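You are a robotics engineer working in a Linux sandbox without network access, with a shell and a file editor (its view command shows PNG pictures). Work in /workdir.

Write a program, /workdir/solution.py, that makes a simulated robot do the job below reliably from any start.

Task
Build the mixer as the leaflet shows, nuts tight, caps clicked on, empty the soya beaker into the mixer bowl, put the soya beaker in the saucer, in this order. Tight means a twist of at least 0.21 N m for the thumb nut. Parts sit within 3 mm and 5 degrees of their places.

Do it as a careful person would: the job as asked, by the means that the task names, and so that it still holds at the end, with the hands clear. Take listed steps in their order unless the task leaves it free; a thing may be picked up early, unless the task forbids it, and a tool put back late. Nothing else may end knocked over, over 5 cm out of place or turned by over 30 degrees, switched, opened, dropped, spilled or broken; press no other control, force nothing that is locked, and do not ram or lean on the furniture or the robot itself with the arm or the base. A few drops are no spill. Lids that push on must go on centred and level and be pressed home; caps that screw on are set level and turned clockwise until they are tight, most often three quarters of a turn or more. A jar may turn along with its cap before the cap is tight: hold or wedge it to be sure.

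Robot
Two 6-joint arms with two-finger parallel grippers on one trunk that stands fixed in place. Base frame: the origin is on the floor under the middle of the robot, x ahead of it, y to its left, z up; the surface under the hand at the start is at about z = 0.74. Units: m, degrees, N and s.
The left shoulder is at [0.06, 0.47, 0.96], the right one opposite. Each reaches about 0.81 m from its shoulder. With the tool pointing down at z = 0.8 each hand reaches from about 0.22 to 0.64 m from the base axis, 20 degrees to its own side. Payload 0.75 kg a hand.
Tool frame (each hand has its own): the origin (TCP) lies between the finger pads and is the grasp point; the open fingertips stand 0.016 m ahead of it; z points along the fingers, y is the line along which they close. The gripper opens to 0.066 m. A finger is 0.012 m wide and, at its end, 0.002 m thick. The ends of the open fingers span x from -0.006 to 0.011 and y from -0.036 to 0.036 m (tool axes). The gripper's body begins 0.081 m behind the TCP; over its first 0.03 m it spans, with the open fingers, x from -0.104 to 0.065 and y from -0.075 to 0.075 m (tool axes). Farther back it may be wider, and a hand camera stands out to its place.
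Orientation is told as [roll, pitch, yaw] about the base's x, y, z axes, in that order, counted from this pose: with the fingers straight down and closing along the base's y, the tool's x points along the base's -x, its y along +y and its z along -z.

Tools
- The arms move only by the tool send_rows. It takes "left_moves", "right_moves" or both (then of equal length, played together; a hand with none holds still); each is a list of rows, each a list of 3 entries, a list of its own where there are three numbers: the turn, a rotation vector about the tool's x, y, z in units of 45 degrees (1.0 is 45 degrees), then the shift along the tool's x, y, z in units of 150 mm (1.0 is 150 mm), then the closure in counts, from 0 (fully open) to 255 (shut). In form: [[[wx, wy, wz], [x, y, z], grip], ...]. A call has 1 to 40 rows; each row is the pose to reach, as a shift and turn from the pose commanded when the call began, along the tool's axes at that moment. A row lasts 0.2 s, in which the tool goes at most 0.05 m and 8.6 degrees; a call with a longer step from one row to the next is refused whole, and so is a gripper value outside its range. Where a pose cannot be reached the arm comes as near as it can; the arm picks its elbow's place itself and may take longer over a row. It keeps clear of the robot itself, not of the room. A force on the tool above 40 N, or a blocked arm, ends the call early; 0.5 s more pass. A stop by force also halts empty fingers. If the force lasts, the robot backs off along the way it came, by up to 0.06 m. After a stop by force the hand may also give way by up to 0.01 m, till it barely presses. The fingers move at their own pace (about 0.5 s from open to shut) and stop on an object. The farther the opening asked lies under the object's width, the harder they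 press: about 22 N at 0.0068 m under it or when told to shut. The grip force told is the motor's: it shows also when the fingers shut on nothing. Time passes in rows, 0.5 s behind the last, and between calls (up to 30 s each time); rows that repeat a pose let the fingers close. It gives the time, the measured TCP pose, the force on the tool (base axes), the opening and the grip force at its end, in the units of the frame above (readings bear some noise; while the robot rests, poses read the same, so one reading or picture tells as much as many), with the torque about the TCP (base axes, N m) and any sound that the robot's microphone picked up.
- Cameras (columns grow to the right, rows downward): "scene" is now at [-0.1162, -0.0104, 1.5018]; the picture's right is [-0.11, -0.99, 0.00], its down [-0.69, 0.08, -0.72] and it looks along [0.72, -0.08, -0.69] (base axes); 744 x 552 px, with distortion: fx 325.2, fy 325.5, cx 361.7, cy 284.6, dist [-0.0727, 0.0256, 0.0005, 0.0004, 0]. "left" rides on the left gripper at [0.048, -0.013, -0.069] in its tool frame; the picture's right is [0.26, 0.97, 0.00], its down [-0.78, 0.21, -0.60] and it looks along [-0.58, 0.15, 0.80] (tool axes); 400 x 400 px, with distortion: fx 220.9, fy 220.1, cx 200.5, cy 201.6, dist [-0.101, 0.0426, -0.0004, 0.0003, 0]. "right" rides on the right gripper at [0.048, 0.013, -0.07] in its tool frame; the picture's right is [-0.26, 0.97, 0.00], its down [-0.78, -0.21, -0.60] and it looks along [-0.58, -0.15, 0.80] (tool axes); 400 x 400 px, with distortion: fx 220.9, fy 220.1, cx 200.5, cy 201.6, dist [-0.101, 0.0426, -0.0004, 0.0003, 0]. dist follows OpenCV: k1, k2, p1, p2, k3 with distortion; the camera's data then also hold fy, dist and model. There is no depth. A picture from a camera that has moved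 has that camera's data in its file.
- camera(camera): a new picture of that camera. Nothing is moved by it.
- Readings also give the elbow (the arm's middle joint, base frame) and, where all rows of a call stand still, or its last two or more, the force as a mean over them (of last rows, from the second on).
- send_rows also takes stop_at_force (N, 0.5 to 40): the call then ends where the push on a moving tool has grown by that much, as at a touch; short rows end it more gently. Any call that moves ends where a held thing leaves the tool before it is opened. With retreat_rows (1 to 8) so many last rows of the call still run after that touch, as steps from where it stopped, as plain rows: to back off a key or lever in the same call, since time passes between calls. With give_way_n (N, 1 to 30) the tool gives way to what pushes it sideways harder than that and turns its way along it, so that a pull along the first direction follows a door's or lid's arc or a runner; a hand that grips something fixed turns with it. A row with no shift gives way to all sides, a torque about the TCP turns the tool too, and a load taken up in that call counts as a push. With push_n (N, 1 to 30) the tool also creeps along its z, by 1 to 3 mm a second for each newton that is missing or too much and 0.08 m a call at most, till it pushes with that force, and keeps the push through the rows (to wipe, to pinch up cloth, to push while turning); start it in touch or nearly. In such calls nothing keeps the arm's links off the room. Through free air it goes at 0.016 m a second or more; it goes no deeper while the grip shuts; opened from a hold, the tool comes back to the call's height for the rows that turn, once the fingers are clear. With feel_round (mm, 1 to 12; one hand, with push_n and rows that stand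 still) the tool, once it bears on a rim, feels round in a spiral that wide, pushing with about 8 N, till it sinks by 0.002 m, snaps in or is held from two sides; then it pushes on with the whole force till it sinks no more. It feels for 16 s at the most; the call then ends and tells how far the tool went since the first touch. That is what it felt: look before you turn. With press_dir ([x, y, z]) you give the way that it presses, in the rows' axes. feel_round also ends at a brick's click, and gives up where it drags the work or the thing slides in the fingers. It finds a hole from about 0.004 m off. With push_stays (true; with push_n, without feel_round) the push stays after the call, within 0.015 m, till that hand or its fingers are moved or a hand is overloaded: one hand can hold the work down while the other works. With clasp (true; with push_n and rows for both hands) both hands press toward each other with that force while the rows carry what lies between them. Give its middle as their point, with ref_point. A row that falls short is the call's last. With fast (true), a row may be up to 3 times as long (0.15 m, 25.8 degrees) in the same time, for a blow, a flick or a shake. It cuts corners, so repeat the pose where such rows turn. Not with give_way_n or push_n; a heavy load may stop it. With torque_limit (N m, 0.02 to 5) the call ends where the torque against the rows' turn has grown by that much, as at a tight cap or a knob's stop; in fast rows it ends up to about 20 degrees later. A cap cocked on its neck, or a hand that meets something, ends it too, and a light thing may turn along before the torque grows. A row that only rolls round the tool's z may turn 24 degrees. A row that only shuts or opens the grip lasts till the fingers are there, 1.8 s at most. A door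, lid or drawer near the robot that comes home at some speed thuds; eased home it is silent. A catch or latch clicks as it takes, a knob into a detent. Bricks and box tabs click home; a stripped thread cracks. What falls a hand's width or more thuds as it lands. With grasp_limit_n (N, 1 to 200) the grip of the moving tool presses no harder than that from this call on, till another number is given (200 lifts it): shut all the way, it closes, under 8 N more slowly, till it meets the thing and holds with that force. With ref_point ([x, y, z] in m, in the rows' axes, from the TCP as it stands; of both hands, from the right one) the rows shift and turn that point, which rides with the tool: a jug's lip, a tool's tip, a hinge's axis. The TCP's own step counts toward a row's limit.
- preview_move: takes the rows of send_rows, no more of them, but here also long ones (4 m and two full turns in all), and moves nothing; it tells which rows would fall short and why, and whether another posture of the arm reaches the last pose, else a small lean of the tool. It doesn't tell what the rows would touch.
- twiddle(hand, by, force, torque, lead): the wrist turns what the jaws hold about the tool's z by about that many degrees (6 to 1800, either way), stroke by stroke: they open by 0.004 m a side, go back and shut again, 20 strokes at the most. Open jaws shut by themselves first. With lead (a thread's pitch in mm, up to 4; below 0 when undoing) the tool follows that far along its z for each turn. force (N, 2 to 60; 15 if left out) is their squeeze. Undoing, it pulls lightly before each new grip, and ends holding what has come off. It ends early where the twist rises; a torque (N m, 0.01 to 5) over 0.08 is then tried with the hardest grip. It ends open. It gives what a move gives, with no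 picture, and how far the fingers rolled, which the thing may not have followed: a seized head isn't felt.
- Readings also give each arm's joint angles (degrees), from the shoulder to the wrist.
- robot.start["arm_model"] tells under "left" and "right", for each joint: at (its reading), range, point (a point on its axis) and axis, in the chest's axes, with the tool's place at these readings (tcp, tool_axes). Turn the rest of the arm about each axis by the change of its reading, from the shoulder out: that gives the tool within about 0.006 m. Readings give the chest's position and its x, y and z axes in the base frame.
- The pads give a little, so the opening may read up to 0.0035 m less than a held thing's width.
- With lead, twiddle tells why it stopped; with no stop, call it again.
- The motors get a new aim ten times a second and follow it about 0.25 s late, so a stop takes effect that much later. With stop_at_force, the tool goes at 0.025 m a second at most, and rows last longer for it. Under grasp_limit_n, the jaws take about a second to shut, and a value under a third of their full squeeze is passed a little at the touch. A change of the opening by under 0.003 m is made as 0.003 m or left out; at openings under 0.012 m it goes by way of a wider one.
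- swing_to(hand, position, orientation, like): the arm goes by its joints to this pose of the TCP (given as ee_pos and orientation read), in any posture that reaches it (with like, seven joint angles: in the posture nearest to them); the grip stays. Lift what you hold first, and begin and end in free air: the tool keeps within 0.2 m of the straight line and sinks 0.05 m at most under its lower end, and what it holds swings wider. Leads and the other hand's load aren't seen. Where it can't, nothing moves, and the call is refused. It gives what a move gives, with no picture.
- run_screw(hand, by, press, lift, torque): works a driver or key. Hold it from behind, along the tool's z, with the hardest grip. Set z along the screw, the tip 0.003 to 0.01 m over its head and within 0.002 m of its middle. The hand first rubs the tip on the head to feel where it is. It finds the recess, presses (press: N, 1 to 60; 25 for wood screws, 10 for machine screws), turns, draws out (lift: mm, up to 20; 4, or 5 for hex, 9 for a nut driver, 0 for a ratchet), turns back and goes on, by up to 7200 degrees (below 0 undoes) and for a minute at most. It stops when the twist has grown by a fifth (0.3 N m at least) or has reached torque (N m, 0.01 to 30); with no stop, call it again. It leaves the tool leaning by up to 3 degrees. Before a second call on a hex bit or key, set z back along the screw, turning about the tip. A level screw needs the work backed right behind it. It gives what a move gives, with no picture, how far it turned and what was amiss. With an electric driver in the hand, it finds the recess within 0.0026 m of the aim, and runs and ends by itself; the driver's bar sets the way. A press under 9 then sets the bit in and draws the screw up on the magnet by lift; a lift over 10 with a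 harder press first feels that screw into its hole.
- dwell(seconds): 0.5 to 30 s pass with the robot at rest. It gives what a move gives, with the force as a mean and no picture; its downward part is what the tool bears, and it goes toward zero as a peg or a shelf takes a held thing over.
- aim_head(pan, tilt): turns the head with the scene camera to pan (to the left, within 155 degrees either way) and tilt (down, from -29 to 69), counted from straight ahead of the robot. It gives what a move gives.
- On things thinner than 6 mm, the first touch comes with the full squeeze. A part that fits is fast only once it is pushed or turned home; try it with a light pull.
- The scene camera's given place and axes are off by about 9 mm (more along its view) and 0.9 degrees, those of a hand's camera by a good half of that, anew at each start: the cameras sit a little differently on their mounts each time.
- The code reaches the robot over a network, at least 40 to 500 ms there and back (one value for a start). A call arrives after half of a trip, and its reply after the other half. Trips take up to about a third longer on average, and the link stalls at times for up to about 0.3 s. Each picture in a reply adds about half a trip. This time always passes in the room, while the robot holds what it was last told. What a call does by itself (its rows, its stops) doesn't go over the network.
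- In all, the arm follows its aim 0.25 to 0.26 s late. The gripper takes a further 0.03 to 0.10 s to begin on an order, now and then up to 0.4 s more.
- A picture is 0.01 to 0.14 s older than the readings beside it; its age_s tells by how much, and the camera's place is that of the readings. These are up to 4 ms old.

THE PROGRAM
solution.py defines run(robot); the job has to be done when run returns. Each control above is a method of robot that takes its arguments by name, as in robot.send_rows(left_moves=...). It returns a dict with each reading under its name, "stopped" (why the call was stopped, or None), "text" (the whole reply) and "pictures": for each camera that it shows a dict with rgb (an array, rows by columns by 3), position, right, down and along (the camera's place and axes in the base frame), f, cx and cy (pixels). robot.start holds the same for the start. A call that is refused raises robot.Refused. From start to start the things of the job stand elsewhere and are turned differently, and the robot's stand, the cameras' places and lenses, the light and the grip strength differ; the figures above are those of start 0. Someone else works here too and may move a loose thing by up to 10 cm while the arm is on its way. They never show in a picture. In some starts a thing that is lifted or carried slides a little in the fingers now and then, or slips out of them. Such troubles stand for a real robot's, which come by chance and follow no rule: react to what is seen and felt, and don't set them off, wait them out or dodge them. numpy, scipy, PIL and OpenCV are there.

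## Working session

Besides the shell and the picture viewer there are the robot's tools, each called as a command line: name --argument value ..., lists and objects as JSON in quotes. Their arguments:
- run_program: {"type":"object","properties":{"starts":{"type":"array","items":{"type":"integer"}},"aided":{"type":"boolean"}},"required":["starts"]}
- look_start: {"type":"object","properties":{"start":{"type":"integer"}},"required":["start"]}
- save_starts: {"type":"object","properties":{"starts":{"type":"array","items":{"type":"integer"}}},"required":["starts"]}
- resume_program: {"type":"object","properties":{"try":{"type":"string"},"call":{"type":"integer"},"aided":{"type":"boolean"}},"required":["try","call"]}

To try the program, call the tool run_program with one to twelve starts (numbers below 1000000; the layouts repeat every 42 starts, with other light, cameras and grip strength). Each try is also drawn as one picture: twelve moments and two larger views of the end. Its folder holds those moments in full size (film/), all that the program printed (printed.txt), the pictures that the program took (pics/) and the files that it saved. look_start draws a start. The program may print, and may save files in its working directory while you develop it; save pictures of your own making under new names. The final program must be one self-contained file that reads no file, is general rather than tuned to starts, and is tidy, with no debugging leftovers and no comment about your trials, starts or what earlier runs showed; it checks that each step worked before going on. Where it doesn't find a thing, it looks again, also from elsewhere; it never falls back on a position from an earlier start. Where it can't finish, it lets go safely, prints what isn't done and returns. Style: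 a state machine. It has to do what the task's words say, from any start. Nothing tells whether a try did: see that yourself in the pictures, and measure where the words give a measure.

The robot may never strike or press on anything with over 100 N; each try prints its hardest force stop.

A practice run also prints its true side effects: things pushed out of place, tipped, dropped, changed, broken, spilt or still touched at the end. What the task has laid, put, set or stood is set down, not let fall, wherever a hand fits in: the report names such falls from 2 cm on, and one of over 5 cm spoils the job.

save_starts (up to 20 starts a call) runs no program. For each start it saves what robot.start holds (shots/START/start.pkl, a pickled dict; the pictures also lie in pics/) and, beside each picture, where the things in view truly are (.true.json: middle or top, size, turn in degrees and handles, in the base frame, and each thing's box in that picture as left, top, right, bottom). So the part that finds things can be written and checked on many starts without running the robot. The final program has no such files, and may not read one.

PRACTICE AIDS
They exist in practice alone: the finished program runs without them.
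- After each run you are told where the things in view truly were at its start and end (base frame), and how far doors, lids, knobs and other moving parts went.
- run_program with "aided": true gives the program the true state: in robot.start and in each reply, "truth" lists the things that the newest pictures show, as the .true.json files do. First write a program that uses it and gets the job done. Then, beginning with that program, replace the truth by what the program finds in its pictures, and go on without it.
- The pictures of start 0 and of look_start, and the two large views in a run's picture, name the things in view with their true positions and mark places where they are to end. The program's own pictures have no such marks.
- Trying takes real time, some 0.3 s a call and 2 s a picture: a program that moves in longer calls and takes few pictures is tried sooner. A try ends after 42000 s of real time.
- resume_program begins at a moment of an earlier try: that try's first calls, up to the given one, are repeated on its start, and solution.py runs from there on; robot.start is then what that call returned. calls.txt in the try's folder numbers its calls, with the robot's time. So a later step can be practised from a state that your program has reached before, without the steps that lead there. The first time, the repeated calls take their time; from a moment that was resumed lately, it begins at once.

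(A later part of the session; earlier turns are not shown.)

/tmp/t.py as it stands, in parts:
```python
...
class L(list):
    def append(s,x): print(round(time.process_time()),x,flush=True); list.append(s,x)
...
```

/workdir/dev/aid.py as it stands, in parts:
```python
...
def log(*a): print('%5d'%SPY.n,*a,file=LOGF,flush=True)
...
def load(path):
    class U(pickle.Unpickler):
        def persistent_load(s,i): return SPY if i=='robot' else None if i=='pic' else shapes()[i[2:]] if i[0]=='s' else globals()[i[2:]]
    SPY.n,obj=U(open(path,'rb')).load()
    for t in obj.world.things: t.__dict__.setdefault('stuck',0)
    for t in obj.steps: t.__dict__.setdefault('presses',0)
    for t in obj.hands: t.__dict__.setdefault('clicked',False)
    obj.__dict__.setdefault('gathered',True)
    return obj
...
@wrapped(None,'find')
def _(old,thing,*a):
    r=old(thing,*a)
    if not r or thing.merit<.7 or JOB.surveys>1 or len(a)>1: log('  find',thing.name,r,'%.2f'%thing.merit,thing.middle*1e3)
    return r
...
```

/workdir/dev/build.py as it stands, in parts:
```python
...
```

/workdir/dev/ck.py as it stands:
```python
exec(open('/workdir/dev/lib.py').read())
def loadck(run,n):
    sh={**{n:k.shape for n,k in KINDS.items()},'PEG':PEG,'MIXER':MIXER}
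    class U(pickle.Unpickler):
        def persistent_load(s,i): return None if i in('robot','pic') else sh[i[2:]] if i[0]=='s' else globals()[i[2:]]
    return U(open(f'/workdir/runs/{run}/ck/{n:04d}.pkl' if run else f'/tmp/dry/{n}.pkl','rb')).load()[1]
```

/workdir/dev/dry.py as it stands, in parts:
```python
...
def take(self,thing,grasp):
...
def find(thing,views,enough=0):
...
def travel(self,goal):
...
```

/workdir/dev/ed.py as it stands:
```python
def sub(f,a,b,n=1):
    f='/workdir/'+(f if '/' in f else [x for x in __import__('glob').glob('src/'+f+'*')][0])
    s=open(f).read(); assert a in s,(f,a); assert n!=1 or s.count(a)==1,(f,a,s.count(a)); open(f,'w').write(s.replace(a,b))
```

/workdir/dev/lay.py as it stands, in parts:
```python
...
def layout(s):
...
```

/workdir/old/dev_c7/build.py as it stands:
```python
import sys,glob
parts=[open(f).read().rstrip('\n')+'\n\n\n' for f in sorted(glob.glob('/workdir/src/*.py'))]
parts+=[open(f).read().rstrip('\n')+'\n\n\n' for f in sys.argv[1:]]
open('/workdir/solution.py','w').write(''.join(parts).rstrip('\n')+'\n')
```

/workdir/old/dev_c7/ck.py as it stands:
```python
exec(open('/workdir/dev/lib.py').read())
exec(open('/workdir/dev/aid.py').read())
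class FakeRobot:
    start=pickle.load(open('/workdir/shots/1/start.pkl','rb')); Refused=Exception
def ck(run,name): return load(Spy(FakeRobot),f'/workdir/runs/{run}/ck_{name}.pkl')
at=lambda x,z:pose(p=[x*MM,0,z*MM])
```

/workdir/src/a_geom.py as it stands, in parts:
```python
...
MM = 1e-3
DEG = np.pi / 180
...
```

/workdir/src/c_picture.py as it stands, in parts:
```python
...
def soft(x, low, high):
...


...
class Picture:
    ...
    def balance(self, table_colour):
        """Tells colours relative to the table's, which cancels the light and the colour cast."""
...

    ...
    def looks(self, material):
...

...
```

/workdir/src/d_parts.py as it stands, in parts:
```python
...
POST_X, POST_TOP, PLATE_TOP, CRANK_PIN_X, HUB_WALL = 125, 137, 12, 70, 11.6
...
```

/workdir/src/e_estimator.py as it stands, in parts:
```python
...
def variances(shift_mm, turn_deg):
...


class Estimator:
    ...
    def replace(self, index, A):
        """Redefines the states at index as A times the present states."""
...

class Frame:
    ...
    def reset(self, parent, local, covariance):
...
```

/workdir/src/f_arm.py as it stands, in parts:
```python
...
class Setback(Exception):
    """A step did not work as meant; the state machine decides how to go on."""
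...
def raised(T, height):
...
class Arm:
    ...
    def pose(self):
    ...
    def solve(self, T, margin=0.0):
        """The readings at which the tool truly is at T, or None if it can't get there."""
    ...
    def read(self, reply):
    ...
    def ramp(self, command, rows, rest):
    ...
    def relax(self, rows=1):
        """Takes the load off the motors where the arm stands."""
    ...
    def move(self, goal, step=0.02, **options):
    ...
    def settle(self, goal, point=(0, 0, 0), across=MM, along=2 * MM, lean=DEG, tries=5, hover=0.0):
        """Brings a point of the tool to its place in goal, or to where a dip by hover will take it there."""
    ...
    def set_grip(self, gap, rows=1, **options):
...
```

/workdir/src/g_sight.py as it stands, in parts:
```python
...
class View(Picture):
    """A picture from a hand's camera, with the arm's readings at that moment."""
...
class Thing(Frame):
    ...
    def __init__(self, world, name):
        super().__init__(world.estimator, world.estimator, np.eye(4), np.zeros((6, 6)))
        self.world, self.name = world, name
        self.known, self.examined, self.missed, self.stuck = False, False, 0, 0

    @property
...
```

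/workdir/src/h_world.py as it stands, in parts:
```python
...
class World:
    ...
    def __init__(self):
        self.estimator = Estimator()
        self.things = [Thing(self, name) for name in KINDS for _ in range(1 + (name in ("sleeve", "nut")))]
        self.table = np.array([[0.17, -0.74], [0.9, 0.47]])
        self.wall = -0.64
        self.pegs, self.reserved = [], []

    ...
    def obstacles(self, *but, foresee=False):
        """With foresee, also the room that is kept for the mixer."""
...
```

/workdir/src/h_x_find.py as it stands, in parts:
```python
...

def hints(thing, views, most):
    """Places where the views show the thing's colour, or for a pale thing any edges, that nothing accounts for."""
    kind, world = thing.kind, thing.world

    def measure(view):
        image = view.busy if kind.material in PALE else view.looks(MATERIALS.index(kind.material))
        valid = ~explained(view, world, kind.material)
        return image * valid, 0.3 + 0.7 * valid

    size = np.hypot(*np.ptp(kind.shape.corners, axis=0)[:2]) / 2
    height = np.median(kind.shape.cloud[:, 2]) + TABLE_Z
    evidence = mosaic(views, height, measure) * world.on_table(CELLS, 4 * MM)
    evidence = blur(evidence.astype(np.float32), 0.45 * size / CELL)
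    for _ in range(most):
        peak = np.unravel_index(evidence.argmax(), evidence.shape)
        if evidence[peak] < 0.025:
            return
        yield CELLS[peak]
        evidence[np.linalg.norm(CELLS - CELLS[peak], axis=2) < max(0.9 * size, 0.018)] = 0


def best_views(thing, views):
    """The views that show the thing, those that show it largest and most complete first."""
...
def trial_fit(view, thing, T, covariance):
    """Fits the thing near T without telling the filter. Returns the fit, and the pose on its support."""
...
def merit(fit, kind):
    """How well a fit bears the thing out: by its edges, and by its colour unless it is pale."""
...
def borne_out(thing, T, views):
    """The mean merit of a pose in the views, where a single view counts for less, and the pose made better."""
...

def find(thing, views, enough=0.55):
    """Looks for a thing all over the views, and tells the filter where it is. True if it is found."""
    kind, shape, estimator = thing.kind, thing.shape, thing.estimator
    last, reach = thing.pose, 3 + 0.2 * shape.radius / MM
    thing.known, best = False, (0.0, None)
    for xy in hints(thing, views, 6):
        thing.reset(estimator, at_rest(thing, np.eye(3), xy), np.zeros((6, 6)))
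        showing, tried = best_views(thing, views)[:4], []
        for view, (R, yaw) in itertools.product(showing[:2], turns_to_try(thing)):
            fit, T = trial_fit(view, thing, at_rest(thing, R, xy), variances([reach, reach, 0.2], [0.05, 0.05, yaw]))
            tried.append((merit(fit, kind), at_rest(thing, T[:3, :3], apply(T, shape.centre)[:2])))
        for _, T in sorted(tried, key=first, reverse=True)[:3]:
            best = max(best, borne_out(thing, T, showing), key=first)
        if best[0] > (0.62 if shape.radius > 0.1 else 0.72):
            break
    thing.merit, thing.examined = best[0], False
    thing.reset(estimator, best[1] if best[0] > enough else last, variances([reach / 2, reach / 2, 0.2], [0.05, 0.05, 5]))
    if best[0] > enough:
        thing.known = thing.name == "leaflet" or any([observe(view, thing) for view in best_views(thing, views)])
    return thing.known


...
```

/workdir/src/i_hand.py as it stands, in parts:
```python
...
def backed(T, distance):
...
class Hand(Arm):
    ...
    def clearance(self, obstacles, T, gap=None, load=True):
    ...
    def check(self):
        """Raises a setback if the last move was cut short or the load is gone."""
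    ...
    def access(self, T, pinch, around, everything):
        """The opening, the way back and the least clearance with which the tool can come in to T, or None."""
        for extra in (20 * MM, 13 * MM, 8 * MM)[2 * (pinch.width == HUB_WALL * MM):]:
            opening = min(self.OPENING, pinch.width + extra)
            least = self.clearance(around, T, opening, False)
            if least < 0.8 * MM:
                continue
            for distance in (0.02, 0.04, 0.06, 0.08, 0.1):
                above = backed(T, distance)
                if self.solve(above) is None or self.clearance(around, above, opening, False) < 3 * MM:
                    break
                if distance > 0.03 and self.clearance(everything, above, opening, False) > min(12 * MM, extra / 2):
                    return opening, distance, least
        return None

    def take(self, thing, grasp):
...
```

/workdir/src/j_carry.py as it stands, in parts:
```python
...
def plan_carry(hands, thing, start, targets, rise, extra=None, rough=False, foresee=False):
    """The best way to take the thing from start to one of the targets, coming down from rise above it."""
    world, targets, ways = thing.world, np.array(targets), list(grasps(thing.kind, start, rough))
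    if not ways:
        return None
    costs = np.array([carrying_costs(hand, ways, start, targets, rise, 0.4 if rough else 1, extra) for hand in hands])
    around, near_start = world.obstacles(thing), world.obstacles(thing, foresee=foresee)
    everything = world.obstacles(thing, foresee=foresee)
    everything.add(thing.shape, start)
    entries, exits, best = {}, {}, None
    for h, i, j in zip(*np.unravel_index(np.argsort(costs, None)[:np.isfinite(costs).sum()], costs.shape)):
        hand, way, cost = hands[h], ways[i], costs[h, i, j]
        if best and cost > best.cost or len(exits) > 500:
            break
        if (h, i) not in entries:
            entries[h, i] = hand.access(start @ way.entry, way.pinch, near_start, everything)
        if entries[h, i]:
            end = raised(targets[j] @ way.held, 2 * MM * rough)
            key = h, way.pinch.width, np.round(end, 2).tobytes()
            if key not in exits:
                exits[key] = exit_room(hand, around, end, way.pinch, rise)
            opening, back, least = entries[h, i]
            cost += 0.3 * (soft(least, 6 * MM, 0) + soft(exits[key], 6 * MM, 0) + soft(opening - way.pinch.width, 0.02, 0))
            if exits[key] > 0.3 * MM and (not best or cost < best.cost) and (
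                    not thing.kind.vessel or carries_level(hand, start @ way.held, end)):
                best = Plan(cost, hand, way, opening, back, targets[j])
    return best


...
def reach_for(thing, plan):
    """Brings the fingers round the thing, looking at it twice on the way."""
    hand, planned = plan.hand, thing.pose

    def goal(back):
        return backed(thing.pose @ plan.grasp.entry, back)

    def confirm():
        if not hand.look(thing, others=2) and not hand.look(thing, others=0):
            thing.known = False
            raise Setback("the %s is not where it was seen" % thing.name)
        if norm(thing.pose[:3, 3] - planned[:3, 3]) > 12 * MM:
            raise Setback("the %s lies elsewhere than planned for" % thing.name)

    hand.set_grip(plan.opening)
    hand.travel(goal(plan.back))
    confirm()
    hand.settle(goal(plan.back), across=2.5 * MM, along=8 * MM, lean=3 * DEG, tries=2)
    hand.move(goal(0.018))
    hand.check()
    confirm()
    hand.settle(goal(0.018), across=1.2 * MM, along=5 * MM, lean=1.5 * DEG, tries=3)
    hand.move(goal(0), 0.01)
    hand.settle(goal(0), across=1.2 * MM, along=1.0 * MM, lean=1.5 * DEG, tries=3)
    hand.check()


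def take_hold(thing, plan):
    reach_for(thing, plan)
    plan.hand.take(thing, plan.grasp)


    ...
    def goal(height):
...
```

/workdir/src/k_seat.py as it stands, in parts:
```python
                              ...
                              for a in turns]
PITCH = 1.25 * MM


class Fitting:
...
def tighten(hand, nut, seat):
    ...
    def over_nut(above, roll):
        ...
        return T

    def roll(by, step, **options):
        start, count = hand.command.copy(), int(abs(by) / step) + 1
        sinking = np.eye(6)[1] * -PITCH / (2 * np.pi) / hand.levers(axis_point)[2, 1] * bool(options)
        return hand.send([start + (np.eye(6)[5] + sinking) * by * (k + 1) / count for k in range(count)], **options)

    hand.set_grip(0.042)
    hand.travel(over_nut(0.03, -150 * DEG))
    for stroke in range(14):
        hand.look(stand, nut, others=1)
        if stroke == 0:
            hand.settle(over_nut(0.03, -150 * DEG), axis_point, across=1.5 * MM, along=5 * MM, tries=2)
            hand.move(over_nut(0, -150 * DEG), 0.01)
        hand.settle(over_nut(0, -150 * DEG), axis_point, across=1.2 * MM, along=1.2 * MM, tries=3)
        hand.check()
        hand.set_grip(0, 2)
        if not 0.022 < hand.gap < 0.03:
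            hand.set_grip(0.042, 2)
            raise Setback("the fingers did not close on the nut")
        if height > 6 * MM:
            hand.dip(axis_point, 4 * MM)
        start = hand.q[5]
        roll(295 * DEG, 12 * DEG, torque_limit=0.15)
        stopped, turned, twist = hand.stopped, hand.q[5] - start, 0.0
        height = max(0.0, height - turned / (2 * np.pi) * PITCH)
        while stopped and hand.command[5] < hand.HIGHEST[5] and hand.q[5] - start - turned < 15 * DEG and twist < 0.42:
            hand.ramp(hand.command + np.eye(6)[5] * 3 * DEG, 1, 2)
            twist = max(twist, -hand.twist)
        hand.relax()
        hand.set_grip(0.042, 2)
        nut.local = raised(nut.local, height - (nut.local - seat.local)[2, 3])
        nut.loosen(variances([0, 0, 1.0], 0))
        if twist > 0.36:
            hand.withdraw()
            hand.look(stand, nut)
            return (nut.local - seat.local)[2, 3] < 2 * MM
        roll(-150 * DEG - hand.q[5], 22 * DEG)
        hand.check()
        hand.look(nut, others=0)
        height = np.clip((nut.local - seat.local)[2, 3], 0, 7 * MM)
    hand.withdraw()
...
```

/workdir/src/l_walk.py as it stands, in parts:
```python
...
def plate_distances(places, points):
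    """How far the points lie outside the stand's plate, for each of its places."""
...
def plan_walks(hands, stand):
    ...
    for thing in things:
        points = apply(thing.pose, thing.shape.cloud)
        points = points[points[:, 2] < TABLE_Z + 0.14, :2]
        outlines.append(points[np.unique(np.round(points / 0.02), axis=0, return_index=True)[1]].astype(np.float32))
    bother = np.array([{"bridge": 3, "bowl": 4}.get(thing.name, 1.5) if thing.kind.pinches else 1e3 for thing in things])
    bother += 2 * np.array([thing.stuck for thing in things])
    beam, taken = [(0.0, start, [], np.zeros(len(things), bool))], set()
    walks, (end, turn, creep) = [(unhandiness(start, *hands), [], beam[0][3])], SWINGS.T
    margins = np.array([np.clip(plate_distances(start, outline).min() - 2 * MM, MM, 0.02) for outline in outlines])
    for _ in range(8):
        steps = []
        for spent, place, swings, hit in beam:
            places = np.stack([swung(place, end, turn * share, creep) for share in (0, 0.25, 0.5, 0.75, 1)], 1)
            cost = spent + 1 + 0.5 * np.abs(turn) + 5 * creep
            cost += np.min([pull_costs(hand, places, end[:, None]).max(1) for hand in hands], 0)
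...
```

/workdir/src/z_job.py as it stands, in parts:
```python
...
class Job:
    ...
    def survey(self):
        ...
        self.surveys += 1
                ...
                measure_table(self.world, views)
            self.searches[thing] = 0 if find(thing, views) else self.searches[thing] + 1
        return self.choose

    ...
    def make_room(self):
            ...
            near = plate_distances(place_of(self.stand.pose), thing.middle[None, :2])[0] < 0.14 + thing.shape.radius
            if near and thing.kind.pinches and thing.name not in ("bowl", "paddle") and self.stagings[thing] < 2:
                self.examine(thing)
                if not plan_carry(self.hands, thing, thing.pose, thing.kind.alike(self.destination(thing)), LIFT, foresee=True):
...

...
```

```bash
cd /workdir && cat >> dev/ck.py <<'E'
import json,glob
def views_of(run,job,n0,n1):
    """Views of the looks with n0<=n<=n1, for the job of a checkpoint."""
    L=pickle.load(open(f'/workdir/runs/{run}/looks.pkl','rb')); keys={l['key']:l for l in L if n0<=l['n']<=n1}; out=[]
    files=sorted(glob.glob(f'/workdir/runs/{run}/pics/*.png'),key=lambda f:int(f.split('/')[-1].split('_')[0]))
    for f in files:
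        rgb=cv2.imread(f)[:,:,::-1].copy(); l=keys.pop(int(rgb.astype(np.int64).sum()),None)
        if l:
            d=json.load(open(f[:-3]+'json')); d['rgb']=rgb; h=job.left if l['side']=='left' else job.right
            h.gap=l['gap']; h.q=None; v=View(h.camera,d); v.balance(l['tc']); v.n=l['n']; out.append(v)
        if not keys: break
    return out
E
cat > t47.py <<'E'
exec(open('/workdir/dev/ck.py').read())
import time
job=loadck('051_start71',39); V=views_of('051_start71',job,20,39); print(len(V))
b=job.world['bush']; print(job.world['board'].pose[:3,3], [h for h in hints(b,V,6)])
t=time.time(); print(find(b,V),b.merit,b.middle,time.time()-t)
for z in (0.74,0.748):
    T=pose(p=[0.324,-0.489,z]); b.reset(b.estimator,T,np.zeros((6,6))); S=best_views(b,V)[:4]
    print(z,[v.n for v in S],[round(merit(trial_fit(v,b,T,variances([6,6,.2],.05))[0],b.kind),2) for v in S],borne_out(b,T,S)[0])
E
python t47.py
```

```text
0
[ 0.322 -0.39   0.74 ] []
False 0.0 [0.   0.   0.01] 0.0012309551239013672
0.74 [] [] 0.0
0.748 [] [] 0.0
```

```bash
cd /workdir && sed -n 1,60p src/c_picture.py
```

```text
# ---------------------------------------------------------------------------
# Pictures: colours, edges, and fitting a shape to them
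# ---------------------------------------------------------------------------

def soft(x, low, high):
    return np.clip((x - low) / (high - low), 0, 1)


# How much a pixel looks like a material, from its redness, yellowness and lightness
# (logarithms, counted from the colour of the table).
LOOKS = {
    "green": lambda red, yellow, light: soft(red, -0.15, -0.55),
    "black": lambda red, yellow, light: soft(light, -0.5, -1.1) * soft(np.abs(red + 0.15), 0.45, 0.25),
    "brass": lambda red, yellow, light: soft(yellow, 0.2, 0.6) * soft(red, 0.55, 0.35),
    "red": lambda red, yellow, light: soft(red, 0.4, 0.9) * soft(yellow, 0.5, 0.2),
    "orange": lambda red, yellow, light: soft(red, 0.25, 0.6) * soft(yellow, 0.2, 0.6),
    "blue": lambda red, yellow, light: soft(yellow, -0.4, -0.8),
    "wood": lambda red, yellow, light: soft(red, 0.08, 0.3),
    "white": lambda red, yellow, light: soft(yellow, -0.05, -0.2) * soft(light, -0.7, -0.3) * soft(red, -0.4, -0.25),
    "steel": lambda red, yellow, light: soft(yellow, -0.05, -0.25) * soft(light, -1.2, -0.7) * soft(red, -0.4, -0.25),
}
MATERIALS = list(LOOKS)


def blur(image, sigma):
    return cv2.GaussianBlur(image, (0, 0), sigma)


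def slopes(image):
    return (cv2.Sobel(image, cv2.CV_32F, dx, 1 - dx, scale=0.125) for dx in (1, 0))


def sample(image, pixels):
    pixels = pixels.astype(np.float32)
    return cv2.remap(image, pixels[..., 0], pixels[..., 1], cv2.INTER_LINEAR, borderMode=cv2.BORDER_REPLICATE)


class Picture:
    def __init__(self, data):
        self.rgb = blur(data["rgb"].astype(np.float32), 0.6)
        self.height, self.width = self.rgb.shape[:2]
        self.focal = np.array([data["f"], data.get("fy", data["f"])])
        self.middle = np.array([data["cx"], data["cy"]])
        self.dist = np.array(data.get("dist", np.zeros(5)), float)
        axes = np.column_stack([data["right"], data["down"], data["along"]])
        self.given_pose = pose(Rotation.from_matrix(axes).as_matrix(), data["position"])
        self.covered = np.zeros((self.height, self.width), np.uint8)
        self.cache = {}

    def balance(self, table_colour):
        """Tells colours relative to the table's, which cancels the light and the colour cast."""
        self.level = self.rgb / table_colour.astype(np.float32)
        r, g, b = cv2.split(np.log(self.level + 0.04))
        self.tones = r - g, g - b, (r + g + b) / 3

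    def project(self, points):
        xy = points[..., :2] / np.maximum(points[..., 2:], 1e-3)
        r2 = np.minimum((xy * xy).sum(-1, keepdims=True), 3.0)
        k1, k2, p1, p2, k3 = self.dist
        gain = 1 + r2 * (k1 + r2 * (k2 + r2 * k3)) + 2 * np.clip(xy, -2, 2) @ [[p2], [p1]]
```

```bash
cd /workdir && sed -i "s/keys.pop(int(rgb.astype(np.int64).sum()),None)/keys.pop(int(blur(rgb.astype(np.float32),0.6).astype(np.int64).sum()),None)/" dev/ck.py && python t47.py
```

```text
10
[ 0.322 -0.39   0.74 ] [array([ 0.88 , -0.596]), array([ 0.88 , -0.576]), array([ 0.672, -0.272]), array([ 0.88, -0.52]), array([ 0.88 , -0.616]), array([ 0.88 , -0.556])]
False 0.4369396190786442 [0.   0.   0.01] 1.384385347366333
0.74 [29, 31] [np.float64(1.0), np.float64(0.99)] 0.8792679630364022
0.748 [29, 31] [np.float64(1.0), np.float64(0.97)] 0.8808375490637061
```

```bash
cd /workdir && cat dev/lay.py | head -30; python - <<'E'
import sys; sys.path.insert(0,'dev')
from lay import layout
import numpy as np
L=layout(0); print(type(L)); print(list(L.items())[:2] if isinstance(L,dict) else L[:2])
E
```

```text
import json,glob,numpy as np
NAMES={'mixer stand':'stand','mixer bowl':'bowl','mixer paddle':'paddle','mixer bridge':'bridge','long sleeve':'sleeve','shaft bush':'bush','mixer crank':'crank','thumb nut':'nut','shaft cap':'shaft cap','crank cap':'crank cap','soya beaker':'beaker','saucer':'saucer','peg board':'board'}
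def layout(s):
    out=[]
    for f in sorted(glob.glob(f'/workdir/shots/{s}/**/*.true.json',recursive=True)):
        d=json.load(open(f)); d=d if isinstance(d,list) else [v for v in d.values() if isinstance(v,list)][0]
        for t in d:
            if 'centre' in t and not any(o['name']==t['name'] and o['centre']==t['centre'] for o in out): out.append(t)
    return out
if __name__=='__main__':
    for s in range(42):
        L=layout(s); g=lambda n:[t for t in L if t['name']==n][0] if any(t['name']==n for t in L) else dict(centre=[0,0],yaw=0)
        f=lambda n,y=1:'%3d,%4d'%tuple(np.array(g(n)['centre'][:2])*1e3)+(',%4d'%g(n)['yaw'] if y else '')
        print('%2d'%s,len(L),'S',f('mixer stand'),'Br',f('mixer bridge'),'Bk',f('soya beaker',0),'Sa',f('saucer',0),'Bo',f('mixer bowl',0),'P',f('mixer paddle',0),'Bd',f('peg board'))
<class 'list'>
[{'name': 'mixer stand', 'centre': [0.556, -0.017, 0.808], 'size': [0.29, 0.15, 0.137], 'yaw': -105.0, 'tilt': 0, 'foot_top_z': [0.74, 0.877], 'box': [31, 127, 177, 272]}, {'name': 'mixer bowl', 'centre': [0.595, 0.292, 0.776], 'size': [0.175, 0.175, 0.072], 'yaw': -59.0, 'tilt': 0, 'foot_top_z': [0.74, 0.812], 'box': [192, 225, 278, 295]}]
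```

```bash
cd /workdir && python - <<'E'
import sys; sys.path.insert(0,'dev')
from lay import layout
import numpy as np, collections
D=collections.defaultdict(list)
for s in range(42):
    for t in layout(s): D[t['name']].append(t['centre'][:2])
for n,v in D.items(): v=np.array(v); print(n,len(v),v.min(0),v.max(0))
E
cat >> t47.py <<'E'
job.world.table[1,0]=0.84
print([h for h in hints(b,V,12)]); print(find(b,V),b.merit,b.middle)
E
python t47.py | tail -2
```

```text
mixer stand 42 [ 0.44  -0.123] [0.628 0.03 ]
mixer bowl 42 [0.48  0.165] [0.668 0.357]
mixer paddle 42 [ 0.485 -0.458] [ 0.751 -0.248]
mixer bridge 42 [ 0.224 -0.139] [0.421 0.021]
long sleeve 84 [ 0.294 -0.436] [ 0.464 -0.241]
shaft bush 42 [ 0.272 -0.602] [ 0.663 -0.075]
mixer crank 42 [ 0.286 -0.607] [ 0.733 -0.061]
thumb nut 84 [ 0.267 -0.635] [0.673 0.067]
shaft cap 42 [ 0.263 -0.599] [ 0.605 -0.076]
crank cap 42 [ 0.282 -0.618] [ 0.761 -0.112]
soya beaker 42 [ 0.283 -0.032] [0.575 0.233]
saucer 42 [0.27  0.196] [0.485 0.362]
peg board 33 [ 0.266 -0.421] [ 0.41  -0.314]
[array([ 0.672, -0.272]), array([ 0.508, -0.084]), array([0.452, 0.036]), array([ 0.332, -0.508]), array([ 0.488, -0.092]), array([ 0.524, -0.072]), array([0.472, 0.04 ]), array([ 0.684, -0.288]), array([ 0.312, -0.508]), array([0.496, 0.036]), array([0.436, 0.024]), array([ 0.48 , -0.292])]
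True 0.8849442685417814 [ 0.325 -0.495  0.758]
```

```bash
cd /workdir && awk '$1>=730 && $1<=960' runs/051_start76/dev.log | cut -c1-130 | head -50; cut -c1-130 runs/052_start76/dev.log | tail -42
```

```text
  730    peck off [0. 0.] at [-2.2  0.1  9.2]
  735    let go at [-1.7  0.   4.8] seen True [0.3 0.6 7.1]
  735 == check_seat (fit the nut) t 1627
  739 == tighten_nut (fit the nut) t 1635
  750     stroke 294 twist -0.08 gap 25.3 
  761     stroke 295 twist -0.03 gap 27.0 
  772     stroke 294 twist -0.10 gap 25.1 
  782     stroke 294 twist -0.07 gap 27.0 
  792     stroke 294 twist -0.05 gap 25.3 
  802     stroke 37 twist 0.09 gap 23.8 stopped in row 7 (right hand):
  819     stroke 294 twist -0.04 gap 25.3 
  829     stroke 295 twist -0.06 gap 26.2 
  839     stroke 92 twist 0.20 gap 25.3 stopped in row 18 (right hand)
  845     final twist -0.28
  855     stroke 9 twist 0.19 gap 25.3 stopped in row 3 (right hand):
  870     stroke 25 twist 0.21 gap 25.3 stopped in row 5 (right hand):
  885     stroke 26 twist 0.16 gap 25.3 stopped in row 6 (right hand):
  901     stroke 28 twist 0.13 gap 25.3 stopped in row 6 (right hand):
  917 SETBACK the fingers did not close on the nut tighten_nut/tighten
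  917 == recover (fit the nut) t 1961
  920 == tighten_nut (fit the nut) t 1965
  928     stroke 24 twist 0.09 gap 24.2 stopped in row 5 (right hand):
  944     stroke 25 twist 0.23 gap 25.3 stopped in row 6 (right hand):
  954 == fetch (fit the nut) t 2012
  959   make_out nut True 0.94 axis [-0. -0. 10.]
  959   pick nut right cost 0.3 lean 0 w 28 [ 619.2 -409.2  747. ] -> [372.9 -21.2 859.8]
  739 == tighten_nut (fit the nut) t 0
  751     stroke 295 twist -0.06 gap 25.3 
  752     ramp cmd 144.5 q6 144.3 twist 0.03 gap 25.3 grip 22.3 [ 542.1 -204.2  883.1]
  759     stroke 294 twist -0.08 gap 27.0 
  760     ramp cmd 144.6 q6 144.5 twist -0.02 gap 27.0 grip 22.2 [ 541.5 -205.8  881.2]
  770     stroke 295 twist -0.05 gap 25.3 
  771     ramp cmd 144.7 q6 144.8 twist 0.00 gap 25.3 grip 22.4 [ 541.9 -204.7  880.5]
  780     stroke 295 twist -0.06 gap 27.0 
  781     ramp cmd 145.3 q6 144.9 twist -0.06 gap 27.0 grip 22.2 [ 542.2 -204.   880.6]
  788     stroke 294 twist -0.07 gap 25.1 
  789     ramp cmd 145.1 q6 144.8 twist -0.03 gap 25.1 grip 21.8 [ 541.7 -205.5  878.3]
  796     stroke 294 twist -0.06 gap 27.0 
  797     ramp cmd 145.0 q6 144.7 twist -0.05 gap 27.0 grip 22.2 [ 541.7 -205.3  877.9]
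  807     stroke 294 twist -0.06 gap 25.1 
  808     ramp cmd 144.6 q6 144.5 twist 0.06 gap 25.1 grip 21.9 [ 542.3 -204.3  877.4]
  816     stroke 112 twist 0.22 gap 27.0 stopped in row 20 (right hand)
  817     ramp cmd -34.8 q6 -36.6 twist -0.22 gap 27.0 grip 21.8 [ 541.4 -206.1  876.3]
  818     ramp cmd -31.8 q6 -34.1 twist -0.20 gap 27.0 grip 21.8 [ 541.5 -205.8  876.3]
  819     ramp cmd -28.8 q6 -30.8 twist -0.15 gap 26.9 grip 21.7 [ 541.7 -205.5  876.2]
  820     ramp cmd -25.8 q6 -27.2 twist 0.01 gap 26.6 grip 22.1 [ 541.6 -205.6  876.2]
  821     ramp cmd -22.8 q6 -24.2 twist -0.06 gap 25.9 grip 22.2 [ 541.2 -205.9  876.2]
  822     ramp cmd -19.8 q6 -21.4 twist -0.08 gap 25.6 grip 22.4 [ 540.7 -206.3  876.3]
  823     ramp cmd -21.1 q6 -21.5 twist 0.18 gap 25.6 grip 22.1 [ 540.7 -206.3  876.3]
  831     stroke 3 twist 0.22 gap 25.3 stopped in row 3 (right hand):
  832     ramp cmd -143.9 q6 -146.1 twist -0.29 gap 25.1 grip 22.0 [ 543.3 -205.5  878.4]
  833     ramp cmd -140.9 q6 -143.3 twist -0.31 gap 25.3 grip 21.8 [ 543.4 -205.4  878.2]
  834     ramp cmd -137.9 q6 -140.6 twist -0.34 gap 25.3 grip 22.0 [ 543.4 -205.4  878.2]
  835     ramp cmd -134.9 q6 -137.8 twist -0.42 gap 25.3 grip 22.8 [ 543.5 -205.5  878.3]
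  835     final twist -0.42
  836     ramp cmd -136.8 q6 -137.7 twist 0.05 gap 25.3 grip 22.2 [ 543.6 -205.4  878.3]
  839 == fetch (fit the nut) t 1848
  839 stand [ 457.3 -112.2  -46.9] t 1848 setbacks 0
```

```bash
cd /workdir && python - <<'E'
exec(open('dev/ed.py').read())
# --- access: balanced opening
sub('i_hand','''        """The opening, the way back and the least clearance with which the tool can come in to T, or None."""
        for extra in (20 * MM, 13 * MM, 8 * MM)[2 * (pinch.width == HUB_WALL * MM):]:
            opening = min(self.OPENING, pinch.width + extra)
            least = self.clearance(around, T, opening, False)
            if least < 0.8 * MM:
                continue
            for distance in (0.02, 0.04, 0.06, 0.08, 0.1):
                above = backed(T, distance)
                if self.solve(above) is None or self.clearance(around, above, opening, False) < 3 * MM:
                    break
                if distance > 0.03 and self.clearance(everything, above, opening, False) > min(12 * MM, extra / 2):
                    return opening, distance, least
        return None
''','''        """The opening, the way back and the room on either side of a finger with which the tool can come in to T."""
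        def room(extra, P=T, obstacles=around):
            return self.clearance(obstacles, P, min(self.OPENING, pinch.width + extra), False)

        extras = np.array([8, 6] if pinch.width == HUB_WALL * MM else [20, 15, 11, 8, 6]) * MM
        for extra in extras if room(extras[-1]) > 0.8 * MM else []:
            side = min(room(extra, raised(T, 4 * MM)), extra / 2)
            if side < min(4.5 * MM, extra / 2 - 0.5 * MM) and extra > extras[-1] or room(extra) < 0.8 * MM:
                continue
            for distance in (0.02, 0.04, 0.06, 0.08, 0.1):
                above = backed(T, distance)
                if self.solve(above) is None or room(extra, above) < 3 * MM:
                    break
                if distance > 0.03 and room(extra, above, everything) > extra / 2:
                    return min(self.OPENING, pinch.width + extra), distance, side
        return None
''')
sub('j_carry','''            opening, back, least = entries[h, i]
            cost += 0.3 * (soft(least, 6 * MM, 0) + soft(exits[key], 6 * MM, 0) + soft(opening - way.pinch.width, 0.02, 0))
''','''            opening, back, side = entries[h, i]
            cost += 4 * soft(side, 4.5 * MM, MM) + 0.3 * (soft(exits[key], 6 * MM, 0) + soft(opening - way.pinch.width, 0.02, 0))
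''')
sub('j_carry','''    around, near_start = world.obstacles(thing), world.obstacles(thing, foresee=foresee)
''','''    for failed in thing.failed:
        costs += 1.5 * np.array([[np.abs(np.diag(failed.T @ start[:3, :3] @ way.entry[:3, :3])).min() > 0.95] for way in ways])
    around, near_start = world.obstacles(thing), world.obstacles(thing, foresee=foresee)
''')
sub('j_carry','''    hand.move(goal(0), 0.01)
    hand.settle(goal(0), across=1.2 * MM, along=1.0 * MM, lean=1.5 * DEG, tries=3)
    hand.check()


def take_hold(thing, plan):
    reach_for(thing, plan)
    plan.hand.take(thing, plan.grasp)
''','''    thing.failed.append(goal(0)[:3, :3])
    hand.move(goal(0), 0.01)
    hand.check()
    if (hand.pose - goal(0))[2, 3] > 6 * MM:
        thing.examined = False
        raise Setback("the fingers are held up at the %s" % thing.name)
    hand.settle(goal(0), across=1.2 * MM, along=1.0 * MM, lean=1.5 * DEG, tries=3)
    hand.check()


def take_hold(thing, plan):
    reach_for(thing, plan)
    plan.hand.take(thing, plan.grasp)
    thing.failed.clear()
''')
sub('g_sight','''        self.known, self.examined, self.missed, self.stuck = False, False, 0, 0
''','''        self.known, self.examined, self.missed, self.stuck, self.failed = False, False, 0, 0, []
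''')
sub('h_world','[0.9, 0.47]]','[0.83, 0.47]]')
sub('h_x_find','def find(thing, views, enough=0.55):','def find(thing, views, enough=0.55, most=8):')
sub('h_x_find','hints(thing, views, 6)','hints(thing, views, most)')
sub('z_job','0 if find(thing, views) else','0 if find(thing, views, most=4 + 4 * self.surveys) else')
sub('z_job','and self.stagings[thing] < 2:\n                self.examine','and self.stagings[thing] < 5:\n                self.examine')
# --- walk margins
sub('l_walk','''    margins = np.array([np.clip(plate_distances(start, outline).min() - 2 * MM, MM, 0.02) for outline in outlines])
    for _ in range(8):
        steps = []
''','''    gaps = np.array([plate_distances(start, outline).min() for outline in outlines])
    for depth in range(8):
        steps, margins = [], np.clip(gaps - 2 * MM, MM, np.where(bother < 1e3, 0.026, 0.014) + 0.003 * min(depth, 3))
''')
E
cat dev/aid.py | grep -n "setdefault"; sed -i "s/    for t in obj.world.things: t.__dict__.setdefault('stuck',0)/    for t in obj.world.things: t.__dict__.setdefault('failed',[])/" dev/aid.py
sed -i "s/^def _(old,thing,\*a):\$/def _(old,thing,*a,**k):/; s/    r=old(thing,\*a)\$/    r=old(thing,*a,**k)/" dev/aid.py; grep -n -A3 "wrapped(None,'find')" dev/aid.py; cat dev/dry.py | head -150; cat dryall.sh
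```

```text
33:    for t in obj.world.things: t.__dict__.setdefault('stuck',0)
34:    for t in obj.steps: t.__dict__.setdefault('presses',0)
35:    for t in obj.hands: t.__dict__.setdefault('clicked',False)
36:    obj.__dict__.setdefault('gathered',True)
70:@wrapped(None,'find')
71-def _(old,thing,*a,**k):
72-    r=old(thing,*a,**k)
73-    if not r or thing.merit<.7 or JOB.surveys>1 or len(a)>1: log('  find',thing.name,r,'%.2f'%thing.merit,thing.middle*1e3)
"""dry run of the planning on true layouts: python dev/dry.py starts..."""
exec(open('/workdir/dev/lib.py').read())
import traceback
norm_=norm
def norm(v,axis=None): return norm_(v) if axis is None else np.linalg.norm(v,axis=axis)
def true_pose(t,cap_turn=-np.pi/2):
    k=KINDS[NAMES[t['name']]]; R=rot_z(t['yaw']*DEG)
    if t['tilt']>60: R=rot_z(t['yaw']*DEG+cap_turn)@rot_y(round(t['tilt']/90)*90*DEG)
    return resting_pose(k.shape,R,np.array(t['centre'][:2]),t['foot_top_z'][0])
LOG=[]; STOP='finish'; MAXFAIL=int(os.environ.get('F',3)); VERBOSE=bool(os.environ.get('V'))
def fake_send(self,commands,**o):
    self.rows=getattr(self,'rows',0)+len(self.rows_for(commands))+3
    self.command=commands[-1].copy(); self.q=self.command+self.play(self.command)[0]; self.stopped=None
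    self.gap=self.OPENING*(1-self.grip/255)
    if self.grip==255: self.gap=self.closing
    if 'torque_limit' in o: self.stopped='torque'; self.q[5]-=1; self.command[5]-=1
    self.twist=-.45; self.clicked=True; return {}
Arm.send=fake_send
Arm.learn_play=lambda *a:None
def fake_wake(self):
    self.q=self.inverse(self.home); self.command=self.q.copy(); self.camera=CAM[self.side]; self.closing=.026
Hand.wake=fake_wake
def fake_look(self,*w,**k):
    self.view=None; self.seen={t:True for t in w}; self.looks=getattr(self,'looks',0)+1; return True
Hand.look=fake_look
_take=Hand.take
def take(self,thing,grasp):
    self.closing=grasp.pinch.width; _take(self,thing,grasp)
Hand.take=take
_lg=Hand.let_go
def lg(self): _lg(self); self.closing=.026
Hand.let_go=lg
_pull=pull
def pull(hand,stand,drag,grasp):
    hand.closing=.008; _pull(hand,stand,drag,grasp); hand.closing=.026; LOG.append('pull%s%d%s'%(hand.side[0],drag.turn/DEG,'c'*bool(drag.creep)))
Arm.bear=lambda self,q,f,p:self.ramp(q-self.play(q)[0],2,2)
_dip=Arm.dip
Arm.dip=lambda self,point,depth:_dip(self,point,min(depth,.006))
def fwi(self,entry,depth=0): self.hand.move(self.goal(entry)); return True
def wd(self): self.hand.move(self.goal(0)); return True
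Fitting.find_way_in=fwi; Fitting.work_down=wd
def make_out(thing,views): thing.known=thing.examined=True; return True
def shows_beans(*a): return False
def measure_table(*a): pass
def find(thing,views,enough=0):
    T=TRUE.get(thing)
    if T is None: return False
    thing.reset(thing.estimator,T,variances(1,1)); thing.known=True; return True
_pick=pick_up
def pick_up(thing,plan):
    LOG.append('%s:%s%.1f'%(thing.name.replace(' ','_'),plan.hand.side[0],plan.cost)); _pick(thing,plan)
_drag=drag
def drag(thing,plan):
    LOG.append('drag_%s_%s%.0f'%(thing.name,plan.hand.side[0],1e3*norm((plan.target-thing.pose)[:2,3]))); _drag(thing,plan); TRUE[thing]=plan.target
_sd=set_down
def set_down(hand,target,*a):
    LOG[-1]+='>(%d,%d)'%tuple(target[:2,3]*1e3); _sd(hand,target,*a)
_travel=Hand.travel
def travel(self,goal):
    try: _travel(self,goal)
    except Setback:
        if os.environ.get('R'):
            ob=self.world.obstacles(); out=''
            for h in np.arange(min(self.pose[2,3],goal[2,3]),1.16,.05):
                u,d=self.way_up(ob,self.pose,h),self.way_up(ob,goal,h); a=u and d and list(self.level_ways(self.tool_at(u[-1]),self.tool_at(d[-1])) if self.held and self.held.kind.vessel else self.joint_ways(u[-1],d[-1]))
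                out+=' '+'u'*(not u)+'d'*(not d)+('' if not(u and d) else 'a' if not a else '%.0f'%(1e3*max(min(self.clearance(ob,self.tool_at(q)) for q in w) for w in a)))
            print('  route',self.held and self.held.name,(self.q/DEG).round(),'%.0f'%(1e3*self.clearance(ob,self.pose)),self.pose[:3,3],'->',(self.readings_for(goal)/DEG).round(),'%.0f'%(1e3*self.clearance(ob,goal)),goal[:3,3],out)
        raise
Hand.travel=travel
def draw(job,poses=None,title=''):
    im=np.full((300,490,3),255,np.uint8); px=lambda p:np.round(np.c_[(.50-p[:,1])*400,(.90-p[:,0])*400]).astype(np.int32)
    for h in job.hands:
        for r in(.195,.57): cv2.circle(im,tuple(px(h.shoulder[None])[0].tolist()),int(r*400),(200,200,200))
    W=job.world; cv2.rectangle(im,*map(tuple,px(W.table).tolist()),(255,200,200)); cv2.line(im,*map(tuple,px(np.array([[.178,.5],[.178,-.7]])).tolist()),(200,200,200))
    C={'green':(0,140,0),'red':(0,0,255),'brass':(0,170,220),'orange':(0,120,255),'blue':(255,0,0),'wood':(30,70,130),'steel':(130,130,130),'white':(220,0,220),'black':(0,0,0)}
    for t in W.things:
        T=poses[t] if poses else t.pose
        cv2.polylines(im,[cv2.convexHull(px(apply(T,t.shape.cloud)))],True,C[t.kind.material])
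        if t.name=='stand':
            for p in px(apply(T,np.array([[.125,0,0],[-.125,0,0]]))): cv2.circle(im,tuple(p.tolist()),2,(0,0,0))
    cv2.putText(im,title,(5,18),0,.6,(0,0,0),2); return im
def dry(s):
    global CAM,TRUE
    st=pickle.load(open(f'/workdir/shots/{s}/start.pkl','rb'))
    class Rb:
        start=st
        class Refused(Exception): pass
        def camera(s,camera): return st
    job=Job(Rb()); W=job.world; CAM={h.side:Camera(h) for h in job.hands}; TRUE={}; TILT={}; LOG.clear()
    L=layout(s)
    for t in L:
        if t['name'] in NAMES:
            c=[x for x in W.all(NAMES[t['name']]) if x not in TRUE]
            if c: TRUE[c[0]]=true_pose(t)
            if c and 5<t['tilt']%90<85: TILT[c[0]]=t
    x,y,a=json.load(open('/workdir/dev/leaflets.json'))[str(s)]; TRUE[W['leaflet']]=pose(rot_z(a*.3),[x,y,TABLE_Z])
    for x,t in TILT.items():
        c=np.array(t['centre']); o=min((W['bridge'],W['board']),key=lambda o:norm(apply(TRUE[o],o.shape.cloud)-c,axis=1).min() if o in TRUE else 9); P=apply(TRUE[o],o.shape.cloud); d=unit((c-P[norm(P-c,axis=1).argmin()])*[1,1,0])
        if t['tilt']<60: R=rot_z(heading(d))@rot_y(t['tilt']*DEG)
        else:
            R=TRUE[x][:3,:3]; a=heading(R[:,2]); R=rot_z(a+np.pi*(R[:,2]@d<0))@rot_y(t['tilt']*DEG)
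        TRUE[x]=resting_pose(x.shape,R,c[:2],TABLE_Z)
    if W['board'] not in TRUE:
        a,b=[TRUE[x][:3,3] for x in W.all('sleeve')]; TRUE[W['board']]=pose(rot_z(np.pi/2),[(a[0]+b[0])/2-.02,(a[1]+b[1])/2-.05,TABLE_Z])
    for x in W.things:
        if x not in TRUE: print('   missing',x.name); TRUE[x]=pose(p=[.55,-.55,TABLE_Z])
    W.table[0]=[min(.29,min(apply(T,x.shape.corners)[:,0].min() for x,T in TRUE.items())-.02),min(-.64,min(T[1,3] for T in TRUE.values())-.05)]; W.wall=W.table[0,1]-.033
    t0=time.process_time()
    state=job.wake; job.fail=[]
    while state and state.__name__!=STOP:
        try: state=state()
        except Setback as e:
            where='/'.join(f.name for f in traceback.extract_tb(e.__traceback__)[1:] if 'src' in f.filename); job.fail.append(where+': '+str(e)); LOG.append('!')
            if len(job.fail)>=MAXFAIL: break
            state=job.recover
        except Exception: traceback.print_exc(file=sys.stdout); break
    cv2.imwrite('/tmp/dry/%da.png'%s,draw(job,TRUE,'%d'%s)); cv2.imwrite('/tmp/dry/%db.png'%s,draw(job,None,'%d end'%s))
    if job.fail:
        sh={id(k.shape):n for n,k in KINDS.items()}; sh.update({id(PEG):'PEG',id(MIXER):'MIXER'})
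        class P(pickle.Pickler):
            def persistent_id(_,o): return 'robot' if o is job.robot else 's:'+sh[id(o)] if isinstance(o,Shape) else 'c:'+o.__name__ if isinstance(o,type) and globals().get(o.__name__) is o and o.__module__=='__main__' else None
        P(open('/tmp/dry/%d.pkl'%s,'wb')).dump((0,job))
    if VERBOSE: print('   ',' '.join(LOG))
    print(s,'OK' if not job.left_to_do() else 'FAIL%d'%len(job.left_to_do()),'t%.0f'%(time.process_time()-t0),'rows',sum(h.rows for h in job.hands),np.round(place_of(job.stand.pose)*[1e3,1e3,57.3]).astype(int),'pulls',sum('pull' in x for x in LOG),'moves',sum('>' in x for x in LOG)-1,[x for x in LOG if ':' in x and float(x.split(':')[1][1:].split('>')[0])>4.5] or '',*dict.fromkeys(job.fail),flush=True)
    return job
if __name__=='__main__':
    for s in sys.argv[1:]: job=dry(int(s))
#!/bin/bash
# dryall.sh starts... -> /tmp/dry/N.txt
mkdir -p /tmp/dry; cd /workdir; printf '%s\n' "$@" | xargs -P2 -I{} sh -c 'V=1 timeout 400 python dev/dry.py {} > /tmp/dry/{}.txt 2>&1'
for s in "$@"; do tail -1 /tmp/dry/$s.txt | cut -c1-${W:-300}; done
```

```bash
cd /workdir && sed -i 's/def find(thing,views,enough=0):/def find(thing,views,enough=0,most=0):/' dev/dry.py && cat > dev/x.py <<'E'
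RESUME='/workdir/runs/051_start76/ck/0739.pkl'
def UNTIL(job,state): return state.__name__=='fetch' or sum(job.setbacks.values())>0
_send=Arm.send
def send(h,c,**o):
    r=_send(h,c,**o)
    if o.get('torque_limit')==.15 and h.stopped:
        log('   text',r['text'][:600].replace('\n',' | '))
        for lim,step in ((.25,1.5),(.3,1.5),(.3,3),(.35,1.5),(.4,1.5),(.45,1.5)):
            h.relax(); h.set_grip(.042,2); h.send([h.command-np.eye(6)[5]*a*DEG for a in(10,20)]); h.set_grip(0,2); g=h.gap; q=h.q[5]; s=h.command.copy(); n=int(40/step)
            r2=h.robot.send_rows(right_moves=[[[0,0,step*(k+1)/45],[0,0,0],255] for k in range(min(n,40))],torque_limit=lim); h.read(r2); h.command=h.q.copy() if r2['stopped'] else s+np.eye(6)[5]*n*step*DEG
            log('   test',lim,step,'gap %.1f -> %.1f turned %.1f twist %.2f'%(g*1e3,h.gap*1e3,(h.q[5]-q)/DEG,h.twist),r2['stopped'])
        raise Setback('end of test')
    return r
Arm.send=send
E
python dev/build.py dev/aid.py dev/x.py; (F=2 ./dryall.sh $(seq 0 41) > /tmp/dry_all.txt 2>&1 &)
```

```text
(no output)
```

resume_program --try "051_start76" --call 739 --aided true

```text
start 76: the program ran to its end; ended at 1894 s after 106 calls; force stops 0; side effects: sm bridge is still touched; sm nut1 is still touched; picture: runs/053_start76/film.png
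truly, at the start (base frame, m): mixer stand middle [0.575, -0.028, 0.808], turned -150.0 degrees; mixer bowl middle [0.626, 0.318, 0.776], turned 116.0 degrees; mixer paddle middle [0.68, -0.298, 0.807], turned 5.0 degrees; mixer bridge middle [0.347, 0.021, 0.745], turned -97.0 degrees; long sleeve middle [0.438, -0.285, 0.795], turned -90.0 degrees; long sleeve middle [0.438, -0.345, 0.795], turned -90.0 degrees; shaft bush middle [0.326, -0.174, 0.75], turned 55.0 degrees; mixer crank middle [0.519, -0.384, 0.757], turned -69.0 degrees; thumb nut middle [0.615, -0.408, 0.747], turned -156.0 degrees; thumb nut middle [0.332, -0.466, 0.747], turned 134.0 degrees; shaft cap middle [0.515, -0.475, 0.748], turned 131.0 degrees; crank cap middle [0.761, -0.421, 0.751], turned -52.0 degrees; soya beaker middle [0.441, 0.194, 0.783], turned 64.0 degrees; saucer top [0.375, 0.353, 0.744], turned -80.0 degrees; saucer middle [0.375, 0.353, 0.746], turned -80.0 degrees; peg board middle [0.41, -0.36, 0.753], turned -90.0 degrees
truly, at the end (base frame, m): mixer stand middle [0.453, -0.113, 0.808], turned 133.0 degrees; mixer bowl middle [0.452, -0.112, 0.79], turned 69.0 degrees; mixer paddle middle [0.451, -0.112, 0.825], turned 43.0 degrees; mixer bridge middle [0.453, -0.112, 0.854], turned -47.0 degrees; long sleeve middle [0.368, -0.021, 0.801], turned -62.0 degrees; long sleeve middle [0.539, -0.203, 0.801], turned -79.0 degrees; shaft bush middle [0.452, -0.112, 0.859], turned 56.0 degrees; mixer crank middle [0.519, -0.384, 0.757], turned -69.0 degrees; thumb nut middle [0.615, -0.408, 0.747], turned -156.0 degrees; thumb nut middle [0.539, -0.204, 0.866], turned 123.0 degrees; shaft cap middle [0.515, -0.475, 0.748], turned 131.0 degrees; crank cap middle [0.721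, -0.423, 0.751], turned -142.0 degrees; soya beaker middle [0.441, 0.194, 0.783], turned 64.0 degrees; saucer top [0.375, 0.353, 0.744], turned -80.0 degrees; peg board middle [0.409, -0.361, 0.753], turned -90.0 degrees; leaflet middle [0.865, -0.11, 0.873], turned -88.0 degrees
```

```bash
cd /workdir && cut -c1-420 runs/053_start76/dev.log | tail -22
```

```text
  739 == tighten_nut (fit the nut) t 0
  749     stroke 295 twist -0.07 gap 25.3 
  757     stroke 294 twist -0.04 gap 27.0 
  765     stroke 294 twist -0.05 gap 25.1 
  775     stroke 295 twist -0.05 gap 27.0 
  786     stroke 295 twist -0.06 gap 25.1 
  797     stroke 294 twist -0.05 gap 27.0 
  807     stroke 295 twist -0.06 gap 25.1 
  815     stroke 137 twist 0.25 gap 25.3 stopped in row 25 (right hand)
  815    text t: 1820.3 | left_ee_pos: [0.3239, 0.4219, 1.0788] | left_orientation: [1.0, -0.1, -1.3] | left_ft_force: [0.3, -0.9, 0.2] | left_ft_torque: [0.02, 0.02, 0.0] | left_finger_gap: 0.0134 | left_grasp_force: 0.1 | left_joint angles: [11.1, -17.1, 0.0, 104.4, -1.0, 92.8, 9.7] | left_elbow: [0.0292, 0.4759, 1.264] | right_ee_pos: [0.542, -0.2016, 0.877] | right_orientation: [-2.3, 1.0, 43.0] | right_ft_force:
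  820    test 0.25 1.5 gap 27.0 -> 25.3 turned 22.8 twist 0.02 stopped in row 17 (right hand): the torque grew by the amount asked; the commanded pose is now the measured one
  825    test 0.3 1.5 gap 27.0 -> 25.3 turned 38.0 twist -0.15 None
  830    test 0.3 3 gap 27.0 -> 25.3 turned 37.2 twist -0.24 None
  835    test 0.35 1.5 gap 27.0 -> 25.3 turned 37.4 twist -0.32 None
  835     final twist -0.32
  840    test 0.4 1.5 gap 27.0 -> 25.1 turned 37.3 twist -0.37 None
  840     final twist -0.37
  845    test 0.45 1.5 gap 27.0 -> 25.8 turned 37.3 twist -0.30 None
  845 SETBACK end of test tighten_nut/tighten/roll/send
  845 == recover (fit the nut) t 1894
  845 stand [ 457.3 -112.1  -47. ] t 1894 setbacks 1
```

```bash
cd /workdir && python - <<'E'
exec(open('dev/ed.py').read())
sub('k_seat','''    hand.travel(over_nut(0.03, -150 * DEG))
    for stroke in range(14):
''','''    hand.travel(over_nut(0.03, -150 * DEG))
    twist, wanted = 0.0, 0.38
    for stroke in range(14):
''')
sub('k_seat','''        stopped, turned, twist = hand.stopped, hand.q[5] - start, 0.0
        height = max(0.0, height - turned / (2 * np.pi) * PITCH)
        while stopped and hand.command[5] < hand.HIGHEST[5] and hand.q[5] - start - turned < 15 * DEG and twist < 0.42:
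            hand.ramp(hand.command + np.eye(6)[5] * 3 * DEG, 1, 2)
            twist = max(twist, -hand.twist)
''','''        height = max(0.0, height - (hand.q[5] - start) / (2 * np.pi) * PITCH)
        if hand.stopped:
            wanted, end = max(wanted - 0.025, LEAST_TWIST), min(hand.q[5] + 45 * DEG, hand.HIGHEST[5])
            while hand.command[5] < end and twist < 0.38:
                hand.ramp(hand.command + np.eye(6)[5] * 2.2 * DEG, 1, 1)
                twist = max(twist, -hand.twist)
''')
sub('k_seat','        if twist > 0.36:','        if twist > wanted:')
sub('k_seat','PITCH = 1.25 * MM\n','PITCH = 1.25 * MM\nLEAST_TWIST = 0.21 + 0.08  # what makes a nut tight, and what the wrist\'s friction adds to the reading\n')
E
sleep 400; cat /tmp/dry_all.txt; ls -lt /tmp/dry/*.txt | head -3
```

```text
-rw-r--r-- 1 agent agent   0 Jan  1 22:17 /tmp/dry/34.txt
-rw-r--r-- 1 agent agent 294 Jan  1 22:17 /tmp/dry/33.txt
-rw-r--r-- 1 agent agent 310 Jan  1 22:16 /tmp/dry/31.txt
```

```bash
cd /workdir && sleep 170; cut -c1-250 /tmp/dry_all.txt
```

```text
(no output)
```

```bash
cd /workdir && sleep 45; cut -c1-230 /tmp/dry_all.txt
```

```text
(no output)
```

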